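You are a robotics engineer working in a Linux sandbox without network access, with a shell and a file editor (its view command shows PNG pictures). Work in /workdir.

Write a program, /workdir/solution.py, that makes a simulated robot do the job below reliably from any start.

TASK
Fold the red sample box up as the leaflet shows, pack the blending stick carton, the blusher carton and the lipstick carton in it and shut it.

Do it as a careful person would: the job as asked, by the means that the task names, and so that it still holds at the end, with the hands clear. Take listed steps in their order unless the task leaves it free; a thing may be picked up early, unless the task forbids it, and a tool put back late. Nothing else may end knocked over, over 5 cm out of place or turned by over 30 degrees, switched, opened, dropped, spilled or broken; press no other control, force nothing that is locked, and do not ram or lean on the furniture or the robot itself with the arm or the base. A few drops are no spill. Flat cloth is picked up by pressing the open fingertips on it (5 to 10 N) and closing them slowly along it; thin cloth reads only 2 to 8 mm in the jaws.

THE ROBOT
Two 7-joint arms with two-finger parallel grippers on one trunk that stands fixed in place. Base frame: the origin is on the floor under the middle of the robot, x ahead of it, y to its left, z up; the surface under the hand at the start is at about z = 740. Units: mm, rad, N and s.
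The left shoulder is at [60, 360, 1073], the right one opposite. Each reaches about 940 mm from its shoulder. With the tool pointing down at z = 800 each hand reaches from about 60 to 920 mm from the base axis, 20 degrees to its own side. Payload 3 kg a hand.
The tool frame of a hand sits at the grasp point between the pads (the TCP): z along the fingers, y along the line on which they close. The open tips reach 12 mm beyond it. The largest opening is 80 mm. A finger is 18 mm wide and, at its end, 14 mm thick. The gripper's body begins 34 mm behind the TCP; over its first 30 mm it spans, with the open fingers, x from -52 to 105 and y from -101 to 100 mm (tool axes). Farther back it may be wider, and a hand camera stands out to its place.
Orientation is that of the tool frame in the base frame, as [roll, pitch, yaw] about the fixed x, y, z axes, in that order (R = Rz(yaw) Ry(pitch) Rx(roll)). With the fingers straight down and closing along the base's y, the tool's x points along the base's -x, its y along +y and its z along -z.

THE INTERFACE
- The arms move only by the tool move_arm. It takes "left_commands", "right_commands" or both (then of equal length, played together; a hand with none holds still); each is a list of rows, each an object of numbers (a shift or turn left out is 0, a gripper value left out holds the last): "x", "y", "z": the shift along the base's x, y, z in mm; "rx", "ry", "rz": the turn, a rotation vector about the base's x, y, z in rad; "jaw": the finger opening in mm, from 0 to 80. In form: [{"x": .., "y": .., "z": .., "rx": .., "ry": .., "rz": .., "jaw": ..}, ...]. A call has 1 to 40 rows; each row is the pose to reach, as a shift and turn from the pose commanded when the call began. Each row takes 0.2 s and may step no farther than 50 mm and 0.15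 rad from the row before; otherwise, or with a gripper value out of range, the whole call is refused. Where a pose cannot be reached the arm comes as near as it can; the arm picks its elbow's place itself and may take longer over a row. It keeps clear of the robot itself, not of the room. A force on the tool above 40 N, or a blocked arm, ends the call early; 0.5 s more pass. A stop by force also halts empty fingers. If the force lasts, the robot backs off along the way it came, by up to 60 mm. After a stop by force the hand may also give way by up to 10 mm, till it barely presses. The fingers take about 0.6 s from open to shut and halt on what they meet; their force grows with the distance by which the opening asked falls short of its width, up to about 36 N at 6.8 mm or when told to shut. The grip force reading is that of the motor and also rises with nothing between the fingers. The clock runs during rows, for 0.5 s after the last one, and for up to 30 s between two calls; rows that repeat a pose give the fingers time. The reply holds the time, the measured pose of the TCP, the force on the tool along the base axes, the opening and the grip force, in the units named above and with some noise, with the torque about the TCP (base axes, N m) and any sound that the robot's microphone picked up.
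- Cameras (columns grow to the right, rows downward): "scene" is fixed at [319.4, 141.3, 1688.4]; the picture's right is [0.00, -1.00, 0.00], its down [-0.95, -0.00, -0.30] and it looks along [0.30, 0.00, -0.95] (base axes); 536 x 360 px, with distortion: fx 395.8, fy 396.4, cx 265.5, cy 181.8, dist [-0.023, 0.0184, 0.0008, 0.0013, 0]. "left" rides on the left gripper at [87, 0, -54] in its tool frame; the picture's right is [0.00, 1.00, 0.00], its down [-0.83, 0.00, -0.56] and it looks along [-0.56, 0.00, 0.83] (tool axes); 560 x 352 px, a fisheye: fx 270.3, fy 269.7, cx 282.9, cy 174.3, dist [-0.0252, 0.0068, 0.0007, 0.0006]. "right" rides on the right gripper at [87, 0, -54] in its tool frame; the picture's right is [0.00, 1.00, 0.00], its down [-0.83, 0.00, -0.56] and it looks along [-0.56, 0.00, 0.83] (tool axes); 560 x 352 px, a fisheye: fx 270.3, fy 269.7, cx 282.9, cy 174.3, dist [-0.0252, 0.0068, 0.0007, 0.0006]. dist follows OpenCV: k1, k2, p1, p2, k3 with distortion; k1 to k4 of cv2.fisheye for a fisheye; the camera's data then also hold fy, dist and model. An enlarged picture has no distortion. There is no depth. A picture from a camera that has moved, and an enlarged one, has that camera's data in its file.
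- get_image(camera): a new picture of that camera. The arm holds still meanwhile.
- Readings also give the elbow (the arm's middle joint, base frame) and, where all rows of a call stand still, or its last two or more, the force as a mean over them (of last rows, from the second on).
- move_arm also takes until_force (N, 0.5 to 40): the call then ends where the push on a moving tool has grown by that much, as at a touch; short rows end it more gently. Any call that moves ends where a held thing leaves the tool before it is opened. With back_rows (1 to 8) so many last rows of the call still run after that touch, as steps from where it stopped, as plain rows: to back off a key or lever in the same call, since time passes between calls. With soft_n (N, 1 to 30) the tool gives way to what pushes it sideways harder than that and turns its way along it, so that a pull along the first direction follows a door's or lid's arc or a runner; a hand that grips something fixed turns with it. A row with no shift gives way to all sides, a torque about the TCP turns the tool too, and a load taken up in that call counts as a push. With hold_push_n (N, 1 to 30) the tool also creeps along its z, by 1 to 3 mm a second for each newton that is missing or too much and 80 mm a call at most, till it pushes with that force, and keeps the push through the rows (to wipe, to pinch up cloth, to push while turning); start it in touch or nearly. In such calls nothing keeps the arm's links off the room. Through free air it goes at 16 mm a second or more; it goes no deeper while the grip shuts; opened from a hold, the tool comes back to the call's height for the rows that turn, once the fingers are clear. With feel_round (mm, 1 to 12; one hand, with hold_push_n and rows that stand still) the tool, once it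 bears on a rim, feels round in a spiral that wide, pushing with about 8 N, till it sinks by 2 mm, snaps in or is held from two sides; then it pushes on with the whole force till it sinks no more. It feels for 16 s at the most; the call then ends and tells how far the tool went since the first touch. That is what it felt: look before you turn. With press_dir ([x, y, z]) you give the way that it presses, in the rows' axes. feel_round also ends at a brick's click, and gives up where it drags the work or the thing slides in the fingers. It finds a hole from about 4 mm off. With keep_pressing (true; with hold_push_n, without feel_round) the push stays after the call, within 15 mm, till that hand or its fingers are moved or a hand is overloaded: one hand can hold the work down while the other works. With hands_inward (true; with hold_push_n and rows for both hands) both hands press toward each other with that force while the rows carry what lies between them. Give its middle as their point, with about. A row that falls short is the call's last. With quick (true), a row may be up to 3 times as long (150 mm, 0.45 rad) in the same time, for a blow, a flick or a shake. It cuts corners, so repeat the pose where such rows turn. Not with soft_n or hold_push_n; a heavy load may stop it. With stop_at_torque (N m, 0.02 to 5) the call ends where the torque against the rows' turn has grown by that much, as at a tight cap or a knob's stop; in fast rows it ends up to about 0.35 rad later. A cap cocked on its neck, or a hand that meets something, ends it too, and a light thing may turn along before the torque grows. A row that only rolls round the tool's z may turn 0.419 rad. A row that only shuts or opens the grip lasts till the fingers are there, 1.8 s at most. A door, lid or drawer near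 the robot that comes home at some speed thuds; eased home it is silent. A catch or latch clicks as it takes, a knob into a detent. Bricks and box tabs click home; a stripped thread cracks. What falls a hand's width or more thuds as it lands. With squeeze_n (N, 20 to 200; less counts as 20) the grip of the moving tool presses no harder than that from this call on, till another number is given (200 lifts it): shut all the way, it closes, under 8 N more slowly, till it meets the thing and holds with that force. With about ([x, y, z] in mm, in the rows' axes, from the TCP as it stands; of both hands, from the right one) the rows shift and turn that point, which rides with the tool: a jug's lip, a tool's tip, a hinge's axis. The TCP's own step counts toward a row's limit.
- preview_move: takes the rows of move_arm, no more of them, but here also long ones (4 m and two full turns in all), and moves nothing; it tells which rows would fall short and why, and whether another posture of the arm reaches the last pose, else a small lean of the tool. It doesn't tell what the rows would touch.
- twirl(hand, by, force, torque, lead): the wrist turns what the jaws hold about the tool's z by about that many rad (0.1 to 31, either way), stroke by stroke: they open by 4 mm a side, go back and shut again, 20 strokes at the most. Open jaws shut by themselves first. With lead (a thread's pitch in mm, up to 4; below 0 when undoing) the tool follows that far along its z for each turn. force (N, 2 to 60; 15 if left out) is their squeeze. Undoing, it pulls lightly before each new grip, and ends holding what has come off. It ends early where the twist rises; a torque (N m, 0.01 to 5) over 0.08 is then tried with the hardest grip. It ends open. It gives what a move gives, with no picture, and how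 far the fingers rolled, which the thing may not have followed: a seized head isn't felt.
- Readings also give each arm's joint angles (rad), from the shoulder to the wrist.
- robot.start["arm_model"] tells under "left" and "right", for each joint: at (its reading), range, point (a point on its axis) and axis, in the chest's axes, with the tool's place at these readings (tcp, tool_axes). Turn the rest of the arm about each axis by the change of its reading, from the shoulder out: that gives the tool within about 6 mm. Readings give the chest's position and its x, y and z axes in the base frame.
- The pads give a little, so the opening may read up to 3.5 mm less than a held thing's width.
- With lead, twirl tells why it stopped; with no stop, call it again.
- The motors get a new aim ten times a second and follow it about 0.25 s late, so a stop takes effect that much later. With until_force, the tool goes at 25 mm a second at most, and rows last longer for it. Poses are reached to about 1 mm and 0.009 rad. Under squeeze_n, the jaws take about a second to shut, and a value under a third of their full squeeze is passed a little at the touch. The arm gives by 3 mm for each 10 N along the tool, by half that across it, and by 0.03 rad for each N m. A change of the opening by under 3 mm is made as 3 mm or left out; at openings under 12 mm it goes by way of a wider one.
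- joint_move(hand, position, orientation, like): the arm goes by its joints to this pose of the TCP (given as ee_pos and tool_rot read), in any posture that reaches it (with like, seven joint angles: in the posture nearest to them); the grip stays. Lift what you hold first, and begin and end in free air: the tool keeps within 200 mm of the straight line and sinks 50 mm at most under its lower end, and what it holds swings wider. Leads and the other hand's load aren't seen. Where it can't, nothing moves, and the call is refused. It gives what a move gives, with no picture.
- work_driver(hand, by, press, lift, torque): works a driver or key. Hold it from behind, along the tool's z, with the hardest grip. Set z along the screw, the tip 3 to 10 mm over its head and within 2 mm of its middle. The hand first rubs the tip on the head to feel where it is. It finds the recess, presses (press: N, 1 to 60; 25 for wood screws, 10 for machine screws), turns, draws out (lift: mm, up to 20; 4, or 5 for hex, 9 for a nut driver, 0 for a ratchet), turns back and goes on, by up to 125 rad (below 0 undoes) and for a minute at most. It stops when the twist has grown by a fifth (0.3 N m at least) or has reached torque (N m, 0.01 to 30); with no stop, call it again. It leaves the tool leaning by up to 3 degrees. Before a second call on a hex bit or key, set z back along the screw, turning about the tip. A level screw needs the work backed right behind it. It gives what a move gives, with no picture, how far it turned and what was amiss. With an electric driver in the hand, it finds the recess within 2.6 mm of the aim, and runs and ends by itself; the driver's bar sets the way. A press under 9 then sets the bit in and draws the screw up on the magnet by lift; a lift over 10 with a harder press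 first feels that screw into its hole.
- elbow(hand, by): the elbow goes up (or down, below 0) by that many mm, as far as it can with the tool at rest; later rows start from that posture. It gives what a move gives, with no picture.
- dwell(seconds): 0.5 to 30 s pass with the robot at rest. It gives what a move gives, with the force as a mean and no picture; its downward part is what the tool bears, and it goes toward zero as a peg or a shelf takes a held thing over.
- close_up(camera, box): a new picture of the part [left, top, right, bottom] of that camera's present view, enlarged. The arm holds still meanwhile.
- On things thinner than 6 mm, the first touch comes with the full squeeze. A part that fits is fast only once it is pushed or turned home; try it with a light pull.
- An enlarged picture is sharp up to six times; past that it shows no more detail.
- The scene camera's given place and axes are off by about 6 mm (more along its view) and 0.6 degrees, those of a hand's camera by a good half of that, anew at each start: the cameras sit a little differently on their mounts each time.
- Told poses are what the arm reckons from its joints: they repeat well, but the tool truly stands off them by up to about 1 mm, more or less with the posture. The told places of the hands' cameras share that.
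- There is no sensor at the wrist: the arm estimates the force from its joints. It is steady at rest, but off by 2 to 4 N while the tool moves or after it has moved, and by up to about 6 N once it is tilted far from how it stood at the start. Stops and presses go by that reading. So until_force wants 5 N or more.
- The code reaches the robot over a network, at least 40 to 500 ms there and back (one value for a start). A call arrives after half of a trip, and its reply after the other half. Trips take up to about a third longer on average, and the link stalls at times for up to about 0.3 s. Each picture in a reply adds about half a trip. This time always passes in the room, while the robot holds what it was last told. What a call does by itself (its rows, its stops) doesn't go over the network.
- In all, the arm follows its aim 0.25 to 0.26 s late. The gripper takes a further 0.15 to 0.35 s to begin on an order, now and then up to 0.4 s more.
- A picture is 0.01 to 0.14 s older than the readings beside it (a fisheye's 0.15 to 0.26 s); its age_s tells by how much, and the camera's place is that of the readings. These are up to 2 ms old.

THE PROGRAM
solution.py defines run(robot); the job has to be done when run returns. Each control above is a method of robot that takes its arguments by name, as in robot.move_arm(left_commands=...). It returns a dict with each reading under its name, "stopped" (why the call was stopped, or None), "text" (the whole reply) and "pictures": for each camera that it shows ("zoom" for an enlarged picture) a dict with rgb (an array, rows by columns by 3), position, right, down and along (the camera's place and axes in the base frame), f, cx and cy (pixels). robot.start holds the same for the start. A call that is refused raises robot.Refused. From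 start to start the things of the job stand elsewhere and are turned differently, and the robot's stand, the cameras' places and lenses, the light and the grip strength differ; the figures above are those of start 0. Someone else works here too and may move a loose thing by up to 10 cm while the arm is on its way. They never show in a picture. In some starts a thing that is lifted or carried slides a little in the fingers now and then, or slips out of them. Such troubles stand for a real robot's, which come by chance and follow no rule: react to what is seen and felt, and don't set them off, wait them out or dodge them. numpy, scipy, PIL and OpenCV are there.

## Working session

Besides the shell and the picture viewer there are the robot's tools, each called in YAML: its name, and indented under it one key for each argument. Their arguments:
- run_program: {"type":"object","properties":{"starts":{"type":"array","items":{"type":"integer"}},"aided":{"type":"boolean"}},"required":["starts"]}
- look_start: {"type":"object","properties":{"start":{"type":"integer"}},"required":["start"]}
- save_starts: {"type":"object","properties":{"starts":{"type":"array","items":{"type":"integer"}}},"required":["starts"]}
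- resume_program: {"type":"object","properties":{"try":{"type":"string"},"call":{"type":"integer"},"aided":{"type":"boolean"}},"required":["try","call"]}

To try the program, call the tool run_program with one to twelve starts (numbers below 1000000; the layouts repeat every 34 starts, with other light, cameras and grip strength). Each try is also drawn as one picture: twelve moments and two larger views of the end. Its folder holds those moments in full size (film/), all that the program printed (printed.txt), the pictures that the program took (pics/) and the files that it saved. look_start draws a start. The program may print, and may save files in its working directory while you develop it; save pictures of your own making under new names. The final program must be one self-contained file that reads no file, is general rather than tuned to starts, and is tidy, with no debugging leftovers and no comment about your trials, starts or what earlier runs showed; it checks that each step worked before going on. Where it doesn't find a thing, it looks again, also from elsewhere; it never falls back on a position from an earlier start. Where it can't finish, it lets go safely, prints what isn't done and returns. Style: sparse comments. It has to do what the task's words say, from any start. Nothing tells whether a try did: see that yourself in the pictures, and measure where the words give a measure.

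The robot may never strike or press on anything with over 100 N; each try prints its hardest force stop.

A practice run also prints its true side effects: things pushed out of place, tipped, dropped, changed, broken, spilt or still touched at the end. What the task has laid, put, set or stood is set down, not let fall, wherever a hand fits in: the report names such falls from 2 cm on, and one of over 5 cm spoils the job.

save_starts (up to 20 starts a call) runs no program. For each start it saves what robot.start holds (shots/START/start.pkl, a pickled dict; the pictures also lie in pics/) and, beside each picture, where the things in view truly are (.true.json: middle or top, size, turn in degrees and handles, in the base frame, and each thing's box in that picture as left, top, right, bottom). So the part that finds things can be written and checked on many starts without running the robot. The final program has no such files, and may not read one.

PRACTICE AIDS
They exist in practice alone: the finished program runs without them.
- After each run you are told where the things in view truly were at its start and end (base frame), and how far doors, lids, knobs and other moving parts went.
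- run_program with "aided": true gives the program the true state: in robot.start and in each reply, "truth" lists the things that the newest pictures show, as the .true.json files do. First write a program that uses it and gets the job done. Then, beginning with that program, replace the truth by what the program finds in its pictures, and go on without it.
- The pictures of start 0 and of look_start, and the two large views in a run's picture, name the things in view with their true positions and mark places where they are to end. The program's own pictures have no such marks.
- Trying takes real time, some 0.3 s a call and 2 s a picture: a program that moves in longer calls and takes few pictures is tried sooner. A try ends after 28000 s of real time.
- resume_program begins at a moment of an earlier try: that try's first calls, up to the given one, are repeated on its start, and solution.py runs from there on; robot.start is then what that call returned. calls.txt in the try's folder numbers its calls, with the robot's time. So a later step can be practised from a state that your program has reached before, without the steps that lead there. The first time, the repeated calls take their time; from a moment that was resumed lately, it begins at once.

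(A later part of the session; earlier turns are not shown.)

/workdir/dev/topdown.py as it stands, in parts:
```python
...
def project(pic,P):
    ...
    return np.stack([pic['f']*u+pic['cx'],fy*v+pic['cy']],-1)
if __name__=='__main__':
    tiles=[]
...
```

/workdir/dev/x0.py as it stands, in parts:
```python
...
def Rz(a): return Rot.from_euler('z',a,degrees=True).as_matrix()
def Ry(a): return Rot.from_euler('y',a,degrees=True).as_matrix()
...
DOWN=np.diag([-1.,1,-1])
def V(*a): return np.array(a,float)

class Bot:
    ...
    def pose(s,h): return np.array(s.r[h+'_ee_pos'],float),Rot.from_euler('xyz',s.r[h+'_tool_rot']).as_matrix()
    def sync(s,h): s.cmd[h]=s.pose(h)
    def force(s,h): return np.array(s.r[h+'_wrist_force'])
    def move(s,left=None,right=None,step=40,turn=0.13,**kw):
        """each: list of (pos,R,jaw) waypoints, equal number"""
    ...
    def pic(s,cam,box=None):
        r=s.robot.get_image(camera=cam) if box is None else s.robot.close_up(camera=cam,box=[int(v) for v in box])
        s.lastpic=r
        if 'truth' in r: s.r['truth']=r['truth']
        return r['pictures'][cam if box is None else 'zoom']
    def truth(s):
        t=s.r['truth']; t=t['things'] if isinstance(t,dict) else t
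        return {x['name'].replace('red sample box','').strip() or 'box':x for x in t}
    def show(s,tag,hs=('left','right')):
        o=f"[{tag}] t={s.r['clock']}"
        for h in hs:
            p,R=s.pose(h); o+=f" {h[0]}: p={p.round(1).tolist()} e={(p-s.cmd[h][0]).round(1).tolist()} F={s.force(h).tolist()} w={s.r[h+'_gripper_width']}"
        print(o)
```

run_program:
  starts: [0]
  aided: true

```text
start 0: the program ran to its end; ended at 25 s after 22 calls; force stops 0; side effects: none; picture: runs/004_start0/film.png
truly, at the start (base frame, mm): red sample box middle [551.0, 97.0, 741.0], turned 48.0 degrees; blending stick carton middle [624.0, 407.0, 750.0], turned -147.0 degrees; red sample box inside top [549.0, 98.0, 743.0], turned 48.0 degrees; blusher carton middle [452.0, -130.0, 749.0], turned 31.0 degrees; lipstick carton middle [661.0, -158.0, 751.0], turned -175.0 degrees; red sample box right lid wing middle [506.0, 276.0, 741.0], turned to 0.0 degrees (shut 90.0, open 0.0); red sample box left front ear middle [534.0, -41.0, 741.0], turned to -0.0 degrees (shut 90.0, open 0.0); red sample box right back ear middle [570.0, 233.0, 741.0], turned to 0.0 degrees (shut 90.0, open 0.0); red sample box left side middle [474.0, 13.0, 741.0], turned to 0.0 degrees (shut 90.0, open 0.0); red sample box lid middle [439.0, 199.0, 741.0], turned to -0.0 degrees (shut 90.0, open 0.0); red sample box lid flap middle [388.0, 245.0, 741.0], turned to 0.0 degrees (shut 90.0, open 0.0); red sample box right side middle [627.0, 180.0, 741.0], turned to 0.0 degrees (shut 90.0, open 0.0); red sample box back wall middle [493.0, 150.0, 741.0], turned to -0.0 degrees (shut 90.0, open 0.0); gold applicator head middle [557.0, 494.0, 762.0], turned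 -78.0 degrees; red sample box inner wall middle [645.0, 11.0, 741.0], turned to -0.0 degrees (shut 90.0, open 0.0); red sample box wall top middle [627.0, 27.0, 741.0], turned to -0.0 degrees (shut 90.0, open 0.0)
truly, at the end (base frame, mm): red sample box middle [551.0, 97.0, 741.0], turned 48.0 degrees; blending stick carton middle [624.0, 407.0, 750.0], turned -147.0 degrees; red sample box inside top [549.0, 98.0, 743.0], turned 48.0 degrees; blusher carton middle [452.0, -130.0, 749.0], turned 31.0 degrees; lipstick carton middle [661.0, -158.0, 751.0], turned -175.0 degrees; red cap middle [515.0, 654.0, 752.0], turned 0.0 degrees; gold applicator head middle [555.0, 558.0, 762.0], turned -91.0 degrees; gold applicator head middle [557.0, 494.0, 762.0], turned -78.0 degrees; red cap middle [515.0, 707.0, 752.0], turned 0.0 degrees; red cap middle [569.0, 653.0, 752.0], turned 0.0 degrees; red cap middle [569.0, 709.0, 752.0], turned 0.0 degrees; gold applicator head middle [641.0, 559.0, 762.0], turned -100.0 degrees; small grooved tray middle [596.0, 680.0, 747.0], turned -90.0 degrees; red cap middle [623.0, 650.0, 752.0], turned 0.0 degrees; gold applicator head middle [638.0, 497.0, 762.0], turned -96.0 degrees; red cap middle [623.0, 708.0, 752.0], turned 0.0 degrees
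truly, parts that move: red sample box right lid wing turns from 90 (shut) to 0 (open) degrees: 0 at the start, 0 to 0 on the way, 0 at the end; red sample box left front ear turns from 90 (shut) to 0 (open) degrees: -0 at the start, -0 to -0 on the way, -0 at the end; red sample box right back ear turns from 90 (shut) to 0 (open) degrees: 0 at the start, 0 to 0 on the way, 0 at the end; red sample box left side turns from 90 (shut) to 0 (open) degrees: 0 at the start, 0 to 0 on the way, 0 at the end; red sample box lid turns from 90 (shut) to 0 (open) degrees: -0 at the start, -0 to -0 on the way, -0 at the end; red sample box lid flap turns from 90 (shut) to 0 (open) degrees: 0 at the start, 0 to 0 on the way, 0 at the end; red sample box right side turns from 90 (shut) to 0 (open) degrees: 0 at the start, 0 to 0 on the way, 0 at the end; red sample box back wall turns from 90 (shut) to 0 (open) degrees: -0 at the start, -0 to -0 on the way, -0 at the end
<class 'list'> 16
[a] t=6.4 l: p=[401.5, 559.9, 1050.3] e=[1.5, -0.1, 0.3] F=[-1.0, 0.6, 0.8] w=80.1 r: p=[479.8, 100.3, 1199.8] e=[-0.2, 0.3, -0.2] F=[1.4, 0.2, 3.7] w=80.1
clock: 6.4
left_ee_pos: [401.5, 559.9, 1050.3]
left_tool_rot: [-3.141, 0.0, -3.141]
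left_wrist_force: [-1.0, 0.6, 0.8]
left_wrist_torque: [-0.07, -0.21, -0.08]
left_gripper_width: 80.1
left_grasp_force: 0.0
left_joint angles: [-0.237, -0.461, -0.279, 2.578, -0.147, 1.012, -0.412]
left_elbow: [-13.1, 365.9, 1391.1]
right_ee_pos: [479.8, 100.3, 1199.8]
right_tool_rot: [1.569, -0.004, 3.14]
right_wrist_force: [1.4, 0.2, 3.7]
right_wrist_torque: [0.02, -0.32, 0.5]
right_gripper_width: 80.1
right_grasp_force: 0.1
right_joint angles: [0.625, -0.056, 0.002, 2.199, 1.948, 1.056, -0.67]
right_elbow: [112.7, -322.2, 1393.0]
right joints allow a turn about the tool's z of: [2.618, -2.967]
chest position: [0.1, 0.0, 1072.9]
chest axes: [[1.0, 0.0, -0.0001], [0.0, 1.0, -0.0001], [0.0001, 0.0001, 1.0]]
[a] t=10.4 l: p=[401.4, 559.7, 1050.4] e=[1.4, -0.3, 0.4] F=[-1.1, 1.0, 0.3] w=80.1 r: p=[480.3, 99.7, 1199.7] e=[0.3, -0.3, -0.3] F=[3.3, 1.4, 2.5] w=80.1
[a] t=13.0 l: p=[401.4, 559.7, 1050.4] e=[1.4, -0.3, 0.4] F=[-1.1, 0.7, 0.5] w=80.1 r: p=[480.2, 99.7, 1199.8] e=[0.2, -0.3, -0.2] F=[3.3, 1.4, 2.5] w=0.0
[a] t=18.9 l: p=[401.4, 559.8, 1050.4] e=[1.4, -0.2, 0.4] F=[-1.2, 0.7, 0.4] w=80.1 r: p=[480.3, 99.6, 1199.7] e=[0.3, -0.4, -0.3] F=[0.6, 0.8, 2.5] w=0.0
dict_keys(['stopped', 'text', '5.95 times; it has an f, cx and cy of its own', 'truth', 'pictures'])
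dict_keys(['box', 'blending stick carton', 'inside', 'blusher carton', 'lipstick carton', 'red cap', 'gold applicator head', 'small grooved tray'])
```

```bash
cd /workdir && ls runs/004_start0/pics/*.png; cat > dev/mont.py <<'EOF'
import sys,cv2,numpy as np,os
def mont(files,cols,out,scale=1.0):
    ims=[]
    for f in files:
        im=cv2.imread(f); im=cv2.resize(im,None,fx=scale,fy=scale,interpolation=cv2.INTER_CUBIC if scale>1 else cv2.INTER_AREA); cv2.putText(im,os.path.basename(f)[:-4],(3,14),0,0.45,(0,255,255),1); ims.append(im)
    h=max(i.shape[0] for i in ims); w=max(i.shape[1] for i in ims); rows=-(-len(ims)//cols)
    W=np.zeros((rows*h,cols*w,3),np.uint8)
    for k,i in enumerate(ims): W[k//cols*h:k//cols*h+i.shape[0],k%cols*w:k%cols*w+i.shape[1]]=i
    cv2.imwrite(out,W)
if __name__=='__main__': mont(sys.argv[3:],int(sys.argv[1]),'/workdir/pics/m.png',float(sys.argv[2]))
EOF
python3 dev/mont.py 3 1 runs/004_start0/pics/{003,004,005,007,008,009,011,013,014}*.png
```

```text
runs/004_start0/pics/000_left.png
runs/004_start0/pics/000_right.png
runs/004_start0/pics/000_scene.png
runs/004_start0/pics/004_scene.png
runs/004_start0/pics/005_zoom.png
runs/004_start0/pics/006_zoom.png
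runs/004_start0/pics/008_scene.png
runs/004_start0/pics/009_zoom.png
runs/004_start0/pics/010_zoom.png
runs/004_start0/pics/012_zoom.png
runs/004_start0/pics/015_zoom.png
runs/004_start0/pics/016_zoom.png
runs/004_start0/pics/018_zoom.png
runs/004_start0/pics/019_zoom.png
runs/004_start0/pics/020_zoom.png
runs/004_start0/pics/022_zoom.png
runs/004_start0/pics/023_zoom.png
runs/004_start0/pics/024_zoom.png
runs/004_start0/pics/025_zoom.png[ WARN:0@0.012] global loadsave.cpp:275 findDecoder imread_('runs/004_start0/pics/003*.png'): can't open/read file: check file path/integrity
Traceback (most recent call last):
  File "/workdir/dev/mont.py", line 10, in <module>
    if __name__=='__main__': mont(sys.argv[3:],int(sys.argv[1]),'/workdir/pics/m.png',float(sys.argv[2]))
                             ~~~~^^^^^^^^^^^^^^^^^^^^^^^^^^^^^^^^^^^^^^^^^^^^^^^^^^^^^^^^^^^^^^^^^^^^^^^^
  File "/workdir/dev/mont.py", line 5, in mont
    im=cv2.imread(f); im=cv2.resize(im,None,fx=scale,fy=scale,interpolation=cv2.INTER_CUBIC if scale>1 else cv2.INTER_AREA); cv2.putText(im,os.path.basename(f)[:-4],(3,14),0,0.45,(0,255,255),1); ims.append(im)
                         ~~~~~~~~~~^^^^^^^^^^^^^^^^^^^^^^^^^^^^^^^^^^^^^^^^^^^^^^^^^^^^^^^^^^^^^^^^^^^^^^^^^^^^^^^^^^^^^^^^
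cv2.error: OpenCV(4.12.0) /io/opencv/modules/imgproc/src/resize.cpp:4208: error: (-215:Assertion failed) !ssize.empty() in function 'resize'
```

View /workdir/pics/m.png

```text
The path /workdir/pics/m.png does not exist. Please provide a valid path.
```

```bash
cd /workdir && python3 dev/mont.py 3 1 runs/004_start0/pics/{004,005,006,008,009,010,012,015,016}*.png
```

```text
(no output)
```

View /workdir/pics/m.png

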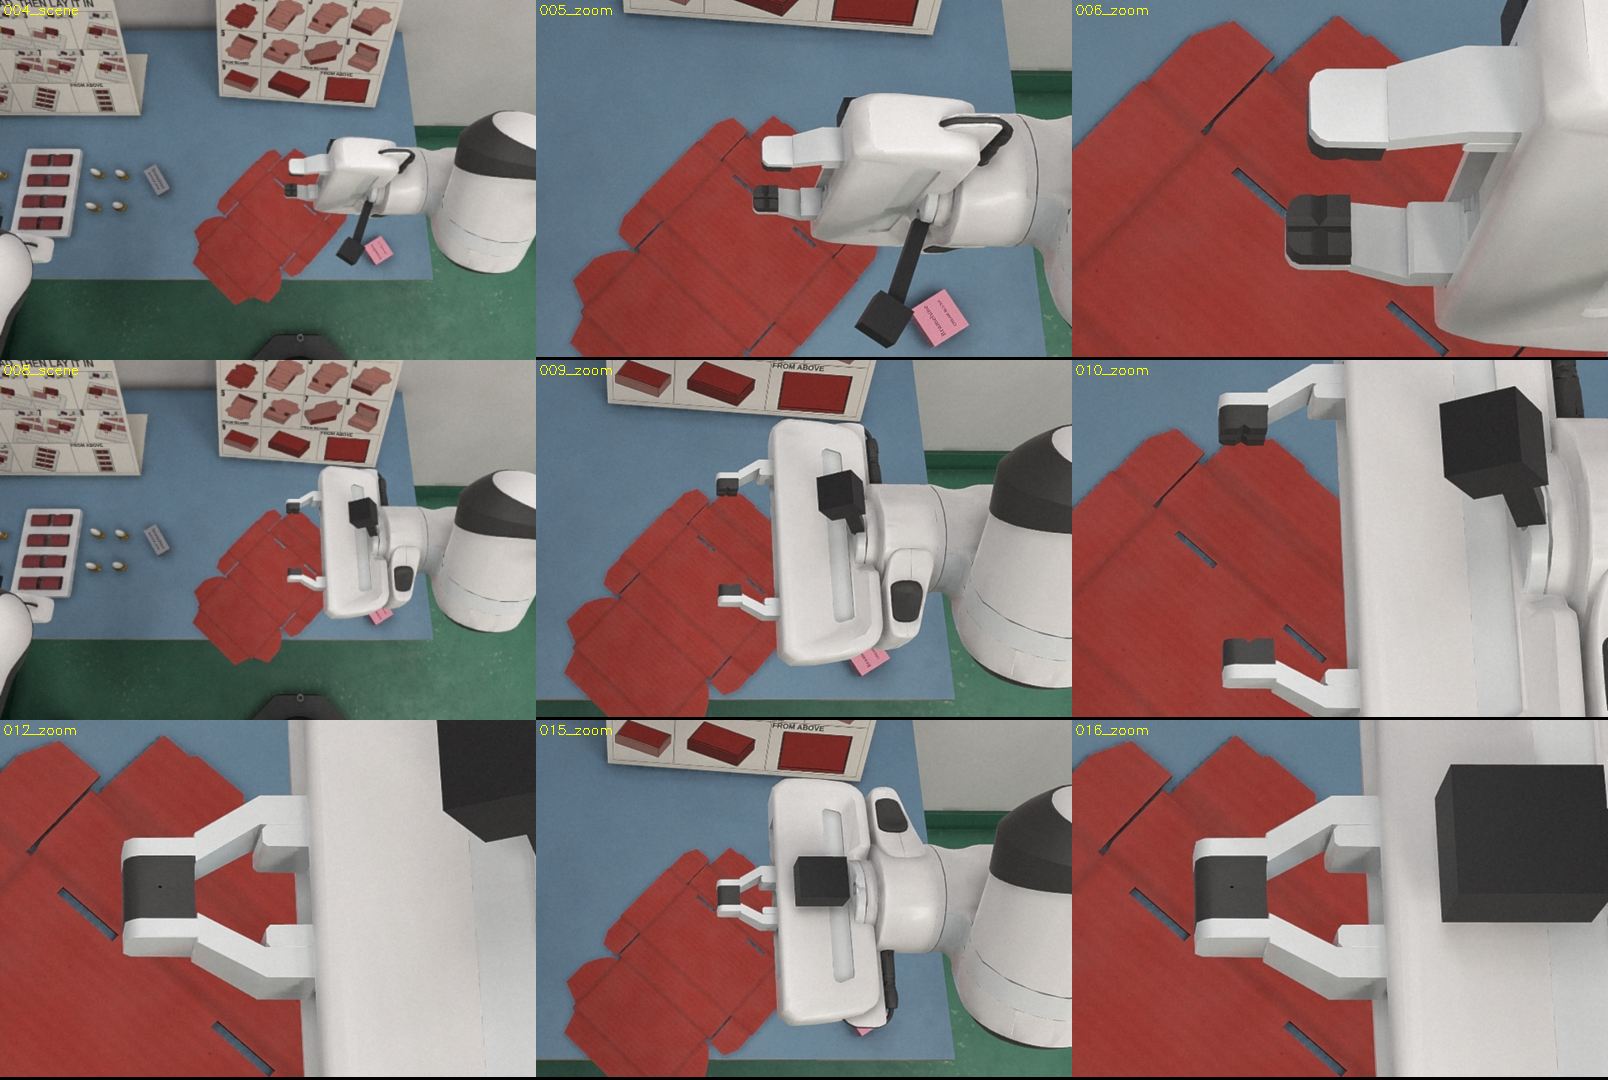

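```bash
cd /workdir && cat > dev/rect.py <<'EOF'
import sys,json,cv2,numpy as np,glob
sys.path.insert(0,'/workdir/dev')
from topdown import project
def load(f):
    d=json.load(open(f[:-4]+'.json')); d={k:(np.array(v) if isinstance(v,list) else v) for k,v in d.items()}; d['rgb']=cv2.imread(f)[...,::-1].copy(); return d
if __name__=='__main__':
    S=3.5
    xs=np.arange(-150,150,1/S); ys=np.arange(250,-165,-1/S)
    X,Y=np.meshgrid(xs,ys)
    a=np.radians(47.7); c=np.array([551,97.])
    P=np.stack([c[0]+X*np.cos(a)-Y*np.sin(a),c[1]+X*np.sin(a)+Y*np.cos(a),X*0+742.5],-1)
    out=np.zeros(X.shape+(3,),np.uint8)
    for f in ['runs/003_start0/pics/007_zoom.png']+sorted(glob.glob('runs/004_start0/pics/0*zoom.png'))[-7:]:
        p=load(f); uv=project(p,P).astype(np.float32); h,w=p['rgb'].shape[:2]
        m=(uv[...,0]>1)&(uv[...,0]<w-2)&(uv[...,1]>1)&(uv[...,1]<h-2)
        out[m]=cv2.remap(p['rgb'],uv[...,0],uv[...,1],cv2.INTER_LINEAR)[m]
    cv2.imwrite('pics/rect_raw.png',out[...,::-1])
    out=np.clip(out*1.5,0,255).astype(np.uint8)
    for x in range(-140,150,20):
        u=int((x+150)*S); cv2.putText(out,str(x),(u-12,12),0,0.4,(255,255,0),1)
        for y in range(-160,250,20): cv2.circle(out,(u,int((250-y)*S)),1,(255,255,255),-1)
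    for y in range(-160,250,20): cv2.putText(out,str(y),(2,int((250-y)*S)+4),0,0.4,(255,255,0),1)
    cv2.imwrite('pics/m.png',out[...,::-1])
EOF
python3 dev/rect.py
```

```text
(no output)
```

View /workdir/pics/m.png

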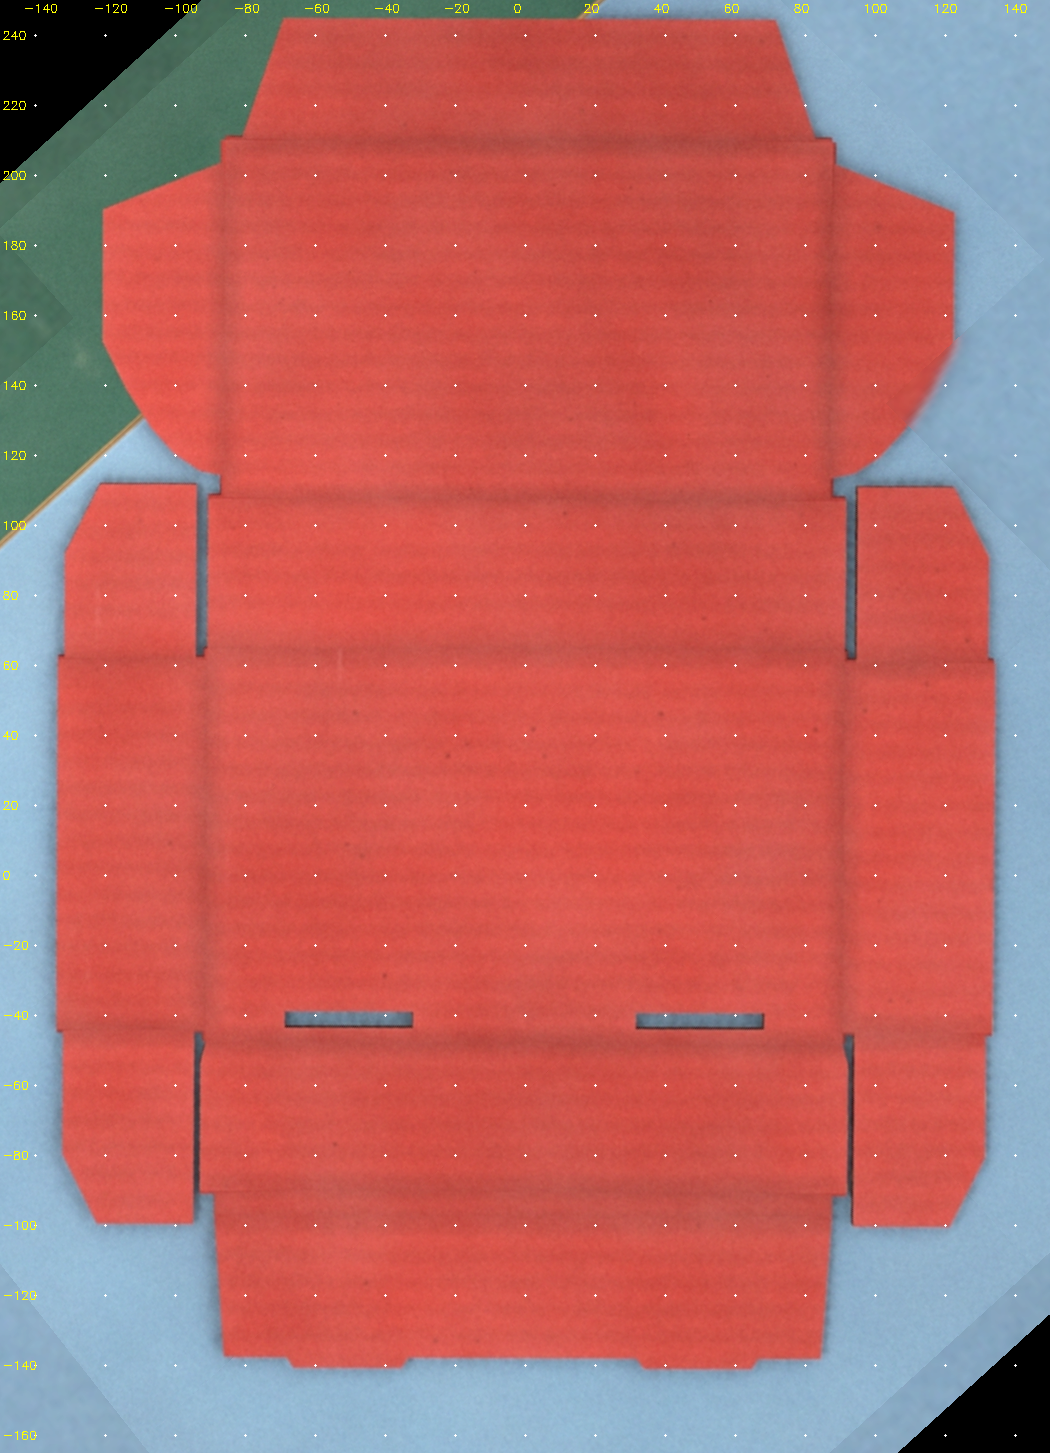

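```bash
cd /workdir
cat >> dev/x0.py <<'EOF'

class Frame:
    def __init__(s,x,y,yaw): s.o=V(x,y,740); s.R=Rz(yaw); s.yaw=yaw
    def p(s,*a): return s.o+s.R@np.array(a,float).ravel()
    def at(s,pt,R,local=(0,0,12),j=None):
        """pose with the tool point 'local' at box point pt; R in box axes"""
        Rw=s.R@R; return (s.p(pt)-Rw@np.array(local,float),Rw,j)
    def inv(s,p): return s.R.T@(np.array(p)-s.o)
def angles(b,cam=None):
    if cam: b.pic(cam)
    T=b.truth()
    print('   ',{k:v['now'] for k,v in T.items() if 'now' in v}, (T['box']['centre'],T['box']['yaw'],T['box']['tilt']) if 'box' in T else None)
def boxframe(b):
    t=b.truth()['box']; return Frame(t['centre'][0],t['centre'][1],t['yaw'])
EOF
cat dev/x0.py > solution.py; cat >> solution.py <<'EOF'
def run(robot):
    b=Bot(robot); F=boxframe(b)
    RL=Ry(-15)@Rz(180)@DOWN
    R0=Rz(90)@DOWN
    print(F.R@R0)
    RR=Ry(6)@R0
    o=(0,-40,12)
    b.move(left=[F.at((-65,0,60),RL,j=0)],right=[F.at((140,0,60),RR,o,80)]); b.show('hover')
    b.sync('left'); b.sync('right')
    b.move(left=[F.at((-65,0,10),RL)],right=[F.at((140,0,10),RR,o)]); b.show('hover')
    b.sync('left'); b.sync('right')
    for z in (5,4,3,2,1,0):
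        b.move(left=[F.at((-65,0,z+1.5),RL)],right=[F.at((140,0,z),RR,o)]); b.show(f'z{z}')
    angles(b,'right')
    for x in (137,135,134,133):
        b.move(right=[F.at((x,0,1.0),RR,o)]); b.show(f'x{x}')
    angles(b,'right')
    for a in (5,10,20,30):
        b.move(right=[F.at((91.5+41.5*np.cos(np.radians(a)),0,1.0+43*np.sin(np.radians(a))),RR,o)],step=2); b.show(f'a{a}')
        angles(b,'right')
    for x in (120,110,100,93):
        b.move(right=[F.at((x,0,22),RR,o)],step=5); b.show(f'x{x}')
    angles(b,'right')
    b.move(right=[F.at((125,0,22),RR,o)],step=5); b.show('back')
    angles(b,'right')
    b.r=robot.dwell(seconds=10); angles(b,'right')
    for x in (80,70):
        b.move(right=[F.at((x,0,22),RR,o)],step=5); b.show(f'x{x}')
        angles(b,'right')
        b.move(right=[F.at((115,0,22),RR,o)],step=5); b.show('back')
        angles(b,'right')
EOF
```

```text
(no output)
```

run_program:
  starts: [30]
  aided: true

```text
start 30: the program ran to its end; ended at 44 s after 39 calls; force stops 2, the hardest at 43 N; side effects: none; picture: runs/005_start30/film.png
truly, at the start (base frame, mm): red sample box middle [597.0, -58.0, 741.0], turned -93.0 degrees; blending stick carton middle [604.0, 255.0, 750.0], turned -19.0 degrees; red sample box inside top [599.0, -58.0, 743.0], turned -93.0 degrees; blusher carton middle [673.0, -306.0, 749.0], turned -168.0 degrees; lipstick carton middle [579.0, -345.0, 751.0], turned 42.0 degrees; red sample box left front ear middle [523.0, 59.0, 741.0], turned to -0.0 degrees (shut 90.0, open 0.0); red sample box left side middle [603.0, 55.0, 741.0], turned to 0.0 degrees (shut 90.0, open 0.0); gold applicator head middle [607.0, 344.0, 762.0], turned -78.0 degrees; red sample box right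 front ear middle [511.0, -167.0, 741.0], turned to -0.0 degrees (shut 90.0, open 0.0); red sample box left back ear middle [680.0, 51.0, 741.0], turned to 0.0 degrees (shut 90.0, open 0.0); red sample box right side middle [592.0, -171.0, 741.0], turned to 0.0 degrees (shut 90.0, open 0.0); gold applicator head middle [688.0, 347.0, 762.0], turned -96.0 degrees; gold applicator head middle [605.0, 408.0, 762.0], turned -91.0 degrees; red sample box front wall middle [519.0, -54.0, 741.0], turned to -0.0 degrees (shut 90.0, open 0.0); red sample box wall top middle [494.0, -53.0, 741.0], turned to -0.0 degrees (shut 90.0, open 0.0); red sample box left lid wing middle [756.0, 36.0, 741.0], turned to 0.0 degrees (shut 90.0, open 0.0)
truly, at the end (base frame, mm): red sample box middle [599.0, -57.0, 741.0], turned -93.0 degrees; blending stick carton middle [604.0, 255.0, 750.0], turned -19.0 degrees; red sample box inside top [600.0, -57.0, 743.0], turned -93.0 degrees; blusher carton middle [673.0, -306.0, 749.0], turned -168.0 degrees; lipstick carton middle [579.0, -345.0, 751.0], turned 42.0 degrees; red sample box left side middle [604.0, 56.0, 742.0], turned to 0.0 degrees (shut 90.0, open 0.0); red sample box right side middle [593.0, -170.0, 741.0], turned to -0.0 degrees (shut 90.0, open 0.0); red sample box left back ear middle [682.0, 52.0, 742.0], turned to 0.0 degrees (shut 90.0, open 0.0); red sample box right back ear middle [670.0, -174.0, 742.0], turned to 0.0 degrees (shut 90.0, open 0.0); red sample box right front ear middle [512.0, -165.0, 742.0], turned to -0.0 degrees (shut 90.0, open 0.0); red sample box left front ear middle [524.0, 60.0, 742.0], turned to 0.0 degrees (shut 90.0, open 0.0); red sample box front wall middle [520.0, -53.0, 742.0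], turned to 0.0 degrees (shut 90.0, open 0.0); red sample box back wall middle [677.0, -61.0, 742.0], turned to 0.0 degrees (shut 90.0, open 0.0); red sample box wall top middle [496.0, -51.0, 742.0], turned to -0.0 degrees (shut 90.0, open 0.0); red sample box left lid wing middle [757.0, 37.0, 742.0], turned to 0.0 degrees (shut 90.0, open 0.0); red sample box inner wall middle [471.0, -50.0, 742.0], turned to -0.0 degrees (shut 90.0, open 0.0)
truly, parts that move: red sample box left front ear turns from 90 (shut) to 0 (open) degrees: -0 at the start, -0 to -0 on the way, 0 at the end; red sample box left side turns from 90 (shut) to 0 (open) degrees: 0 at the start, 0 to 0 on the way, 0 at the end; red sample box right front ear turns from 90 (shut) to 0 (open) degrees: -0 at the start, -0 to -0 on the way, -0 at the end; red sample box left back ear turns from 90 (shut) to 0 (open) degrees: 0 at the start, 0 to 0 on the way, 0 at the end; red sample box right side turns from 90 (shut) to 0 (open) degrees: 0 at the start, 0 to 0 on the way, -0 at the end; red sample box front wall turns from 90 (shut) to 0 (open) degrees: -0 at the start, -0 to -0 on the way, 0 at the end; red sample box wall top turns from 90 (shut) to 0 (open) degrees: -0 at the start, -0 to -0 on the way, -0 at the end; red sample box left lid wing turns from 90 (shut) to 0 (open) degrees: 0 at the start, 0 to 0 on the way, 0 at the end
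: p=[593.9, -148.3, 777.7] e=[1.4, -3.9, -0.4] F=[6.0, -10.1, -3.9] w=80.0
    {'right side': -0.0, 'left side': 0.0, 'left back ear': 0.0, 'right back ear': 0.0, 'right front ear': -0.0, 'left front ear': 0.0, 'back wall': 0.0, 'front wall': 0.0, 'wall top': -0.0, 'left lid wing': 0.0, 'inner wall': -0.0} ([599.0, -57.0, 741.0], -93.0, 0)
    {'right side': -0.0, 'left side': 0.0, 'left back ear': 0.0, 'right back ear': 0.0, 'right front ear': -0.0, 'left front ear': 0.0, 'back wall': 0.0, 'front wall': 0.0, 'wall top': -0.0, 'left lid wing': 0.0, 'inner wall': -0.0} ([599.0, -57.0, 741.0], -93.0, 0)
STOP stopped in row 9 (left hand): the force on the tool passed its limit at 43 N (the readings are from after the stop) (hand on the other arm); the commanded pose is now the measured one
[x80] t=37.3 l: p=[611.3, 29.2, 767.9] e=[10.7, 19.2, 14.8] F=[2.5, 1.3, 0.1] w=0.0 r: p=[599.9, -124.5, 778.6] e=[0.0, 0.0, 0.0] F=[1.6, -1.1, -0.5] w=80.0
    {'left side': 0.0, 'right side': -0.0, 'left back ear': 0.0, 'right back ear': 0.0, 'left front ear': 0.0, 'right front ear': -0.0, 'back wall': 0.0, 'front wall': 0.0, 'wall top': -0.0, 'left lid wing': 0.0, 'inner wall': -0.0} ([599.0, -57.0, 741.0], -93.0, 0)
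[back] t=38.5 l: p=[611.7, 31.1, 767.6] e=[11.1, 21.1, 14.5] F=[1.5, 0.7, 1.0] w=0.0 r: p=[592.8, -133.7, 777.9] e=[-0.2, 0.7, -0.2] F=[2.3, 1.1, -0.6] w=80.0
    {'left side': 0.0, 'right side': -0.0, 'left back ear': 0.0, 'right back ear': 0.0, 'right front ear': -0.0, 'left front ear': 0.0, 'front wall': 0.0, 'back wall': 0.0, 'wall top': -0.0, 'left lid wing': 0.0, 'inner wall': -0.0} ([599.0, -57.0, 741.0], -93.0, 0)
[x70] t=41.2 l: p=[618.6, 44.9, 769.9] e=[18.0, 34.9, 16.8] F=[3.9, 30.6, -1.7] w=0.0 r: p=[599.0, -103.6, 778.5] e=[3.6, -14.2, 0.4] F=[0.5, -28.9, 2.4] w=80.0
    {'left side': 0.0, 'left back ear': 0.0, 'right side': -0.0, 'back wall': 0.0, 'left front ear': 0.0, 'front wall': 0.0, 'right back ear': 0.0, 'right front ear': -0.0, 'wall top': -0.0, 'left lid wing': 0.0, 'inner wall': -0.0} ([599.0, -57.0, 741.0], -93.0, 0)
[back] t=43.9 l: p=[611.3, 30.5, 767.5] e=[10.7, 20.5, 14.4] F=[1.4, 2.0, 1.5] w=0.0 r: p=[593.1, -134.2, 777.6] e=[0.1, 0.2, -0.5] F=[1.6, 1.8, 0.1] w=80.0
    {'left side': 0.0, 'right side': -0.0, 'left back ear': 0.0, 'right back ear': 0.0, 'right front ear': -0.0, 'left front ear': 0.0, 'front wall': 0.0, 'back wall': 0.0, 'wall top': -0.0, 'left lid wing': 0.0, 'inner wall': -0.0} ([599.0, -57.0, 741.0], -93.0, 0)
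```

```bash
cd /workdir; cat $(ls -d runs/* | tail -1)/printed.txt | cut -c1-260
```

```text
[[-0.99862953  0.05233596  0.        ]
 [ 0.05233596  0.99862953  0.        ]
 [ 0.          0.         -1.        ]]
[hover] t=3.0 l: p=[602.3, 13.9, 811.6] e=[1.7, 3.9, 0.0] F=[1.1, 9.9, 1.4] w=0.0 r: p=[593.0, -163.3, 815.5] e=[1.3, -4.0, -0.6] F=[1.1, -8.9, -0.7] w=80.0
[hover] t=4.1 l: p=[601.4, 12.5, 761.8] e=[0.8, 2.5, 0.2] F=[-0.9, 17.2, 2.7] w=0.0 r: p=[592.2, -163.8, 764.9] e=[0.5, -4.5, -1.2] F=[4.4, -17.8, -2.0] w=80.0
[z5] t=4.9 l: p=[602.6, 13.9, 759.1] e=[2.0, 3.9, 1.0] F=[-2.1, 25.7, 2.6] w=0.0 r: p=[593.7, -162.6, 762.1] e=[2.0, -3.3, 1.0] F=[2.9, -24.8, -2.6] w=80.0
[z4] t=5.7 l: p=[602.4, 14.1, 758.1] e=[1.8, 4.1, 1.0] F=[-1.3, 26.4, 3.2] w=0.0 r: p=[593.8, -162.2, 761.1] e=[2.1, -2.9, 1.0] F=[2.6, -25.5, -1.3] w=80.0
[z3] t=6.4 l: p=[602.4, 13.8, 757.5] e=[1.8, 3.8, 1.4] F=[-1.1, 26.8, 4.0] w=0.0 r: p=[593.8, -162.1, 760.2] e=[2.1, -2.8, 1.1] F=[3.0, -25.6, -2.2] w=80.0
[z2] t=7.2 l: p=[602.3, 13.7, 757.4] e=[1.7, 3.7, 2.3] F=[-0.7, 26.5, 4.5] w=0.0 r: p=[594.0, -162.2, 759.6] e=[2.3, -2.9, 1.5] F=[3.3, -25.5, -1.0] w=80.0
[z1] t=7.9 l: p=[602.3, 13.7, 757.3] e=[1.7, 3.7, 3.2] F=[-0.4, 24.6, 6.5] w=0.0 r: p=[594.1, -162.4, 759.4] e=[2.4, -3.1, 2.3] F=[3.5, -25.2, -0.3] w=80.0
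[z0] t=8.7 l: p=[602.4, 13.7, 757.2] e=[1.8, 3.7, 4.1] F=[-1.2, 25.3, 8.6] w=0.0 r: p=[594.3, -162.3, 759.2] e=[2.6, -3.0, 3.1] F=[2.5, -26.0, 1.5] w=80.0
    {'right side': 0.0, 'left side': 0.0, 'right back ear': 0.0, 'right front ear': -0.0, 'left back ear': 0.0, 'left front ear': 0.0, 'back wall': 0.0, 'front wall': 0.0, 'wall top': -0.0, 'inner wall': -0.0, 'right lid wing': -0.0} ([597.0, -59.0, 741.0], -9
[x137] t=9.6 l: p=[602.6, 14.2, 757.3] e=[2.0, 4.2, 4.2] F=[-0.9, 26.3, 8.0] w=0.0 r: p=[594.4, -160.8, 759.4] e=[2.6, -4.5, 2.3] F=[1.6, -28.7, 1.9] w=80.0
[x135] t=10.3 l: p=[602.9, 14.9, 757.3] e=[2.3, 4.9, 4.2] F=[-0.3, 27.6, 7.9] w=0.0 r: p=[594.5, -159.7, 759.5] e=[2.5, -5.4, 2.4] F=[2.2, -30.1, 2.5] w=80.0
[x134] t=11.1 l: p=[603.1, 15.3, 757.3] e=[2.5, 5.3, 4.2] F=[-0.6, 28.5, 8.3] w=0.0 r: p=[594.9, -158.7, 759.5] e=[2.9, -5.4, 2.4] F=[2.6, -30.6, 1.0] w=80.0
[x133] t=11.9 l: p=[603.0, 15.5, 757.3] e=[2.4, 5.5, 4.2] F=[-0.2, 28.5, 7.1] w=0.0 r: p=[595.0, -158.2, 759.5] e=[2.9, -5.9, 2.4] F=[1.7, -31.4, 1.9] w=80.0
    {'right side': 0.0, 'left side': 0.0, 'right back ear': 0.0, 'right front ear': -0.0, 'left back ear': 0.0, 'left front ear': 0.0, 'back wall': 0.0, 'front wall': 0.0, 'wall top': -0.0, 'inner wall': -0.0, 'right lid wing': -0.0} ([598.0, -57.0, 741.0], -9
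[a5] t=12.9 l: p=[603.2, 16.0, 757.5] e=[2.6, 6.0, 4.4] F=[-1.1, 30.3, 7.4] w=0.0 r: p=[594.6, -157.5, 761.1] e=[2.5, -5.3, 0.2] F=[3.4, -30.3, -3.1] w=80.0
    {'right side': -0.0, 'left side': 0.0, 'right back ear': 0.0, 'right front ear': -0.0, 'left back ear': 0.0, 'left front ear': 0.0, 'back wall': 0.0, 'front wall': 0.0, 'wall top': -0.0, 'inner wall': -0.0, 'right lid wing': -0.0} ([598.0, -57.0, 741.0], -
[a10] t=14.0 l: p=[603.5, 16.1, 757.3] e=[2.9, 6.1, 4.2] F=[-2.1, 31.7, 8.7] w=0.0 r: p=[593.7, -157.8, 762.9] e=[1.6, -6.1, -1.7] F=[4.8, -31.3, -7.0] w=80.0
    {'right side': -0.0, 'left side': 0.0, 'right back ear': 0.0, 'right front ear': -0.0, 'left back ear': 0.0, 'left front ear': 0.0, 'back wall': 0.0, 'front wall': 0.0, 'wall top': -0.0, 'inner wall': -0.0, 'right lid wing': -0.0} ([598.0, -57.0, 741.0], -
[a20] t=15.5 l: p=[604.8, 16.1, 760.2] e=[4.2, 6.1, 7.1] F=[-4.9, 33.8, 10.5] w=0.0 r: p=[593.9, -157.0, 767.5] e=[1.7, -7.2, -4.3] F=[7.6, -32.6, -10.6] w=80.0
    {'right side': -0.0, 'left side': 0.0, 'right back ear': 0.0, 'right front ear': -0.0, 'left back ear': 0.0, 'left front ear': 0.0, 'back wall': 0.0, 'front wall': 0.0, 'wall top': -0.0, 'inner wall': -0.0, 'left lid wing': 0.0} ([599.0, -57.0, 741.0], -93
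STOP stopped in row 4 (left hand): the force on the tool passed its limit at 41 N (the readings are from after the stop) (hand on the other arm); the commanded pose is now the measured one
[a30] t=17.4 l: p=[603.6, 12.3, 763.1] e=[3.0, 2.3, 10.0] F=[0.4, 1.0, 0.2] w=3.2 r: p=[593.6, -157.4, 771.5] e=[0.0, 0.0, 0.0] F=[1.5, -0.8, 0.4] w=80.0
    {'right side': -0.0, 'left side': 0.0, 'right back ear': 0.0, 'left back ear': 0.0, 'right front ear': -0.0, 'left front ear': 0.0, 'back wall': 0.0, 'front wall': 0.0, 'wall top': -0.0, 'inner wall': -0.0, 'left lid wing': 0.0} ([599.0, -57.0, 741.0], -93
[x120] t=18.9 l: p=[607.0, 21.1, 765.5] e=[6.4, 11.1, 12.4] F=[-5.2, 14.7, 3.1] w=0.0 r: p=[594.8, -145.4, 777.8] e=[2.1, -6.0, -0.3] F=[5.8, -14.5, -2.7] w=80.0
[x110] t=19.9 l: p=[608.6, 24.4, 766.2] e=[8.0, 14.4, 13.1] F=[-3.5, 22.3, 3.1] w=0.0 r: p=[596.1, -138.9, 777.9] e=[2.8, -9.5, -0.2] F=[4.1, -20.7, -2.5] w=80.0
[x100] t=20.9 l: p=[610.2, 27.5, 767.1] e=[9.6, 17.5, 14.0] F=[-4.7, 28.8, 2.5] w=0.0 r: p=[597.5, -131.8, 778.7] e=[3.7, -12.4, 0.6] F=[5.5, -28.2, -3.7] w=80.0
[x93] t=21.8 l: p=[610.9, 29.4, 767.8] e=[10.3, 19.4, 14.7] F=[-2.6, 34.1, 2.7] w=0.0 r: p=[599.3, -126.6, 779.0] e=[5.2, -14.2, 0.9] F=[5.9, -32.6, -2.3] w=80.0
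    {'left side': 0.0, 'right side': -0.0, 'left back ear': 0.0, 'right back ear': 0.0, 'left front ear': 0.0, 'right front ear': -0.0, 'back wall': 0.0, 'front wall': 0.0, 'wall top': -0.0, 'left lid wing': 0.0, 'inner wall': -0.0} ([599.0, -57.0, 741.0], -93
[back] t=23.9 l: p=[606.1, 19.6, 765.2] e=[5.5, 9.6, 12.1] F=[-3.6, 12.1, 3.1] w=0.0 r: p=[593.9, -148.3, 777.7] e=[1.4, -3.9, -0.4] F=[6.0, -10.1, -3.9] w=80.0
    {'right side': -0.0, 'left side': 0.0, 'left back ear': 0.0, 'right back ear': 0.0, 'right front ear': -0.0, 'left front ear': 0.0, 'back wall': 0.0, 'front wall': 0.0, 'wall top': -0.0, 'left lid wing': 0.0, 'inner wall': -0.0} ([599.0, -57.0, 741.0], -93
    {'right side': -0.0, 'left side': 0.0, 'left back ear': 0.0, 'right back ear': 0.0, 'right front ear': -0.0, 'left front ear': 0.0, 'back wall': 0.0, 'front wall': 0.0, 'wall top': -0.0, 'left lid wing': 0.0, 'inner wall': -0.0} ([599.0, -57.0, 741.0], -93
STOP stopped in row 9 (left hand): the force on the tool passed its limit at 43 N (the readings are from after the stop) (hand on the other arm); the commanded pose is now the measured one
[x80] t=37.3 l: p=[611.3, 29.2, 767.9] e=[10.7, 19.2, 14.8] F=[2.5, 1.3, 0.1] w=0.0 r: p=[599.9, -124.5, 778.6] e=[0.0, 0.0, 0.0] F=[1.6, -1.1, -0.5] w=80.0
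    {'left side': 0.0, 'right side': -0.0, 'left back ear': 0.0, 'right back ear': 0.0, 'left front ear': 0.0, 'right front ear': -0.0, 'back wall': 0.0, 'front wall': 0.0, 'wall top': -0.0, 'left lid wing': 0.0, 'inner wall': -0.0} ([599.0, -57.0, 741.0], -93
[back] t=38.5 l: p=[611.7, 31.1, 767.6] e=[11.1, 21.1, 14.5] F=[1.5, 0.7, 1.0] w=0.0 r: p=[592.8, -133.7, 777.9] e=[-0.2, 0.7, -0.2] F=[2.3, 1.1, -0.6] w=80.0
    {'left side': 0.0, 'right side': -0.0, 'left back ear': 0.0, 'right back ear': 0.0, 'right front ear': -0.0, 'left front ear': 0.0, 'front wall': 0.0, 'back wall': 0.0, 'wall top': -0.0, 'left lid wing': 0.0, 'inner wall': -0.0} ([599.0, -57.0, 741.0], -93
[x70] t=41.2 l: p=[618.6, 44.9, 769.9] e=[18.0, 34.9, 16.8] F=[3.9, 30.6, -1.7] w=0.0 r: p=[599.0, -103.6, 778.5] e=[3.6, -14.2, 0.4] F=[0.5, -28.9, 2.4] w=80.0
    {'left side': 0.0, 'left back ear': 0.0, 'right side': -0.0, 'back wall': 0.0, 'left front ear': 0.0, 'front wall': 0.0, 'right back ear': 0.0, 'right front ear': -0.0, 'wall top': -0.0, 'left lid wing': 0.0, 'inner wall': -0.0} ([599.0, -57.0, 741.0], -93
[back] t=43.9 l: p=[611.3, 30.5, 767.5] e=[10.7, 20.5, 14.4] F=[1.4, 2.0, 1.5] w=0.0 r: p=[593.1, -134.2, 777.6] e=[0.1, 0.2, -0.5] F=[1.6, 1.8, 0.1] w=80.0
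    {'left side': 0.0, 'right side': -0.0, 'left back ear': 0.0, 'right back ear': 0.0, 'right front ear': -0.0, 'left front ear': 0.0, 'front wall': 0.0, 'back wall': 0.0, 'wall top': -0.0, 'left lid wing': 0.0, 'inner wall': -0.0} ([599.0, -57.0, 741.0], -93
```

```bash
cd /workdir && python3 - <<'EOF'
s=open('dev/x0.py').read()
a=s.index("    def show(s,tag"); b=s.index("class Frame")
s=s[:a]+'''    def show(s,tag,hs='lr'):
        o=f"[{tag}]"
        for h in ('left','right'):
            if h[0] in hs:
                p,R=s.pose(h); o+=f" {h[0]}: z={p[2]:.1f} e={(p-s.cmd[h][0]).round(1).tolist()} F={s.force(h).tolist()} w={s.r[h+'_gripper_width']}".replace(', ',',')
        print(o)

'''+s[b:]
s=s.replace('''print('   ',{k:v['now'] for k,v in T.items() if 'now' in v},''','''print('   ',{''.join(w[0] for w in k.split()):round(v['now']) for k,v in T.items() if 'now' in v and abs(v['now'])>0.4},''')
open('dev/x0.py','w').write(s)
EOF
cat dev/x0.py > solution.py; cat >> solution.py <<'EOF'
def run(robot):
    b=Bot(robot); F=boxframe(b)
    RL=Ry(-20)@DOWN
    R0=Rz(90)@DOWN
    RR=Ry(6)@R0
    o=(0,-40,12)
    b.move(left=[F.at((-65,0,60),RL,j=0)],right=[F.at((140,0,60),RR,o,80)]); b.show('hover')
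    b.sync('left'); b.sync('right')
    b.move(left=[F.at((-65,0,10),RL)],right=[F.at((140,0,10),RR,o)]); b.show('hover')
    b.sync('left'); b.sync('right')
    for z in (4,3,2,1,0):
        b.move(left=[F.at((-65,0,z+2.5),RL)],right=[F.at((140,0,z),RR,o)]); b.show(f'z{z}')
    for x in (137,135,134,133):
        b.move(right=[F.at((x,0,1.0),RR,o)]); b.show(f'x{x}','r')
    for a in (5,10,20,30):
        b.move(right=[F.at((91.5+41.5*np.cos(np.radians(a)),0,1.0+43*np.sin(np.radians(a))),RR,o)],step=2); b.show(f'a{a}','r')
        if a in (10,30): angles(b,'right')
    b.move(right=[F.at((95,0,22),RR,o)],step=5); b.show('x95','r')
    angles(b,'right')
    b.move(right=[F.at((125,0,22),RR,o)],step=5); b.show('back','r')
    angles(b,'right')
    b.r=robot.dwell(seconds=10); angles(b)
    for x in (85,75):
        b.move(right=[F.at((x,0,22),RR,o)],step=5); b.show(f'x{x}','r')
        angles(b)
        b.move(right=[F.at((125,0,22),RR,o)],step=5); b.show('back','r')
        angles(b,'right')
EOF
```

```text
(no output)
```

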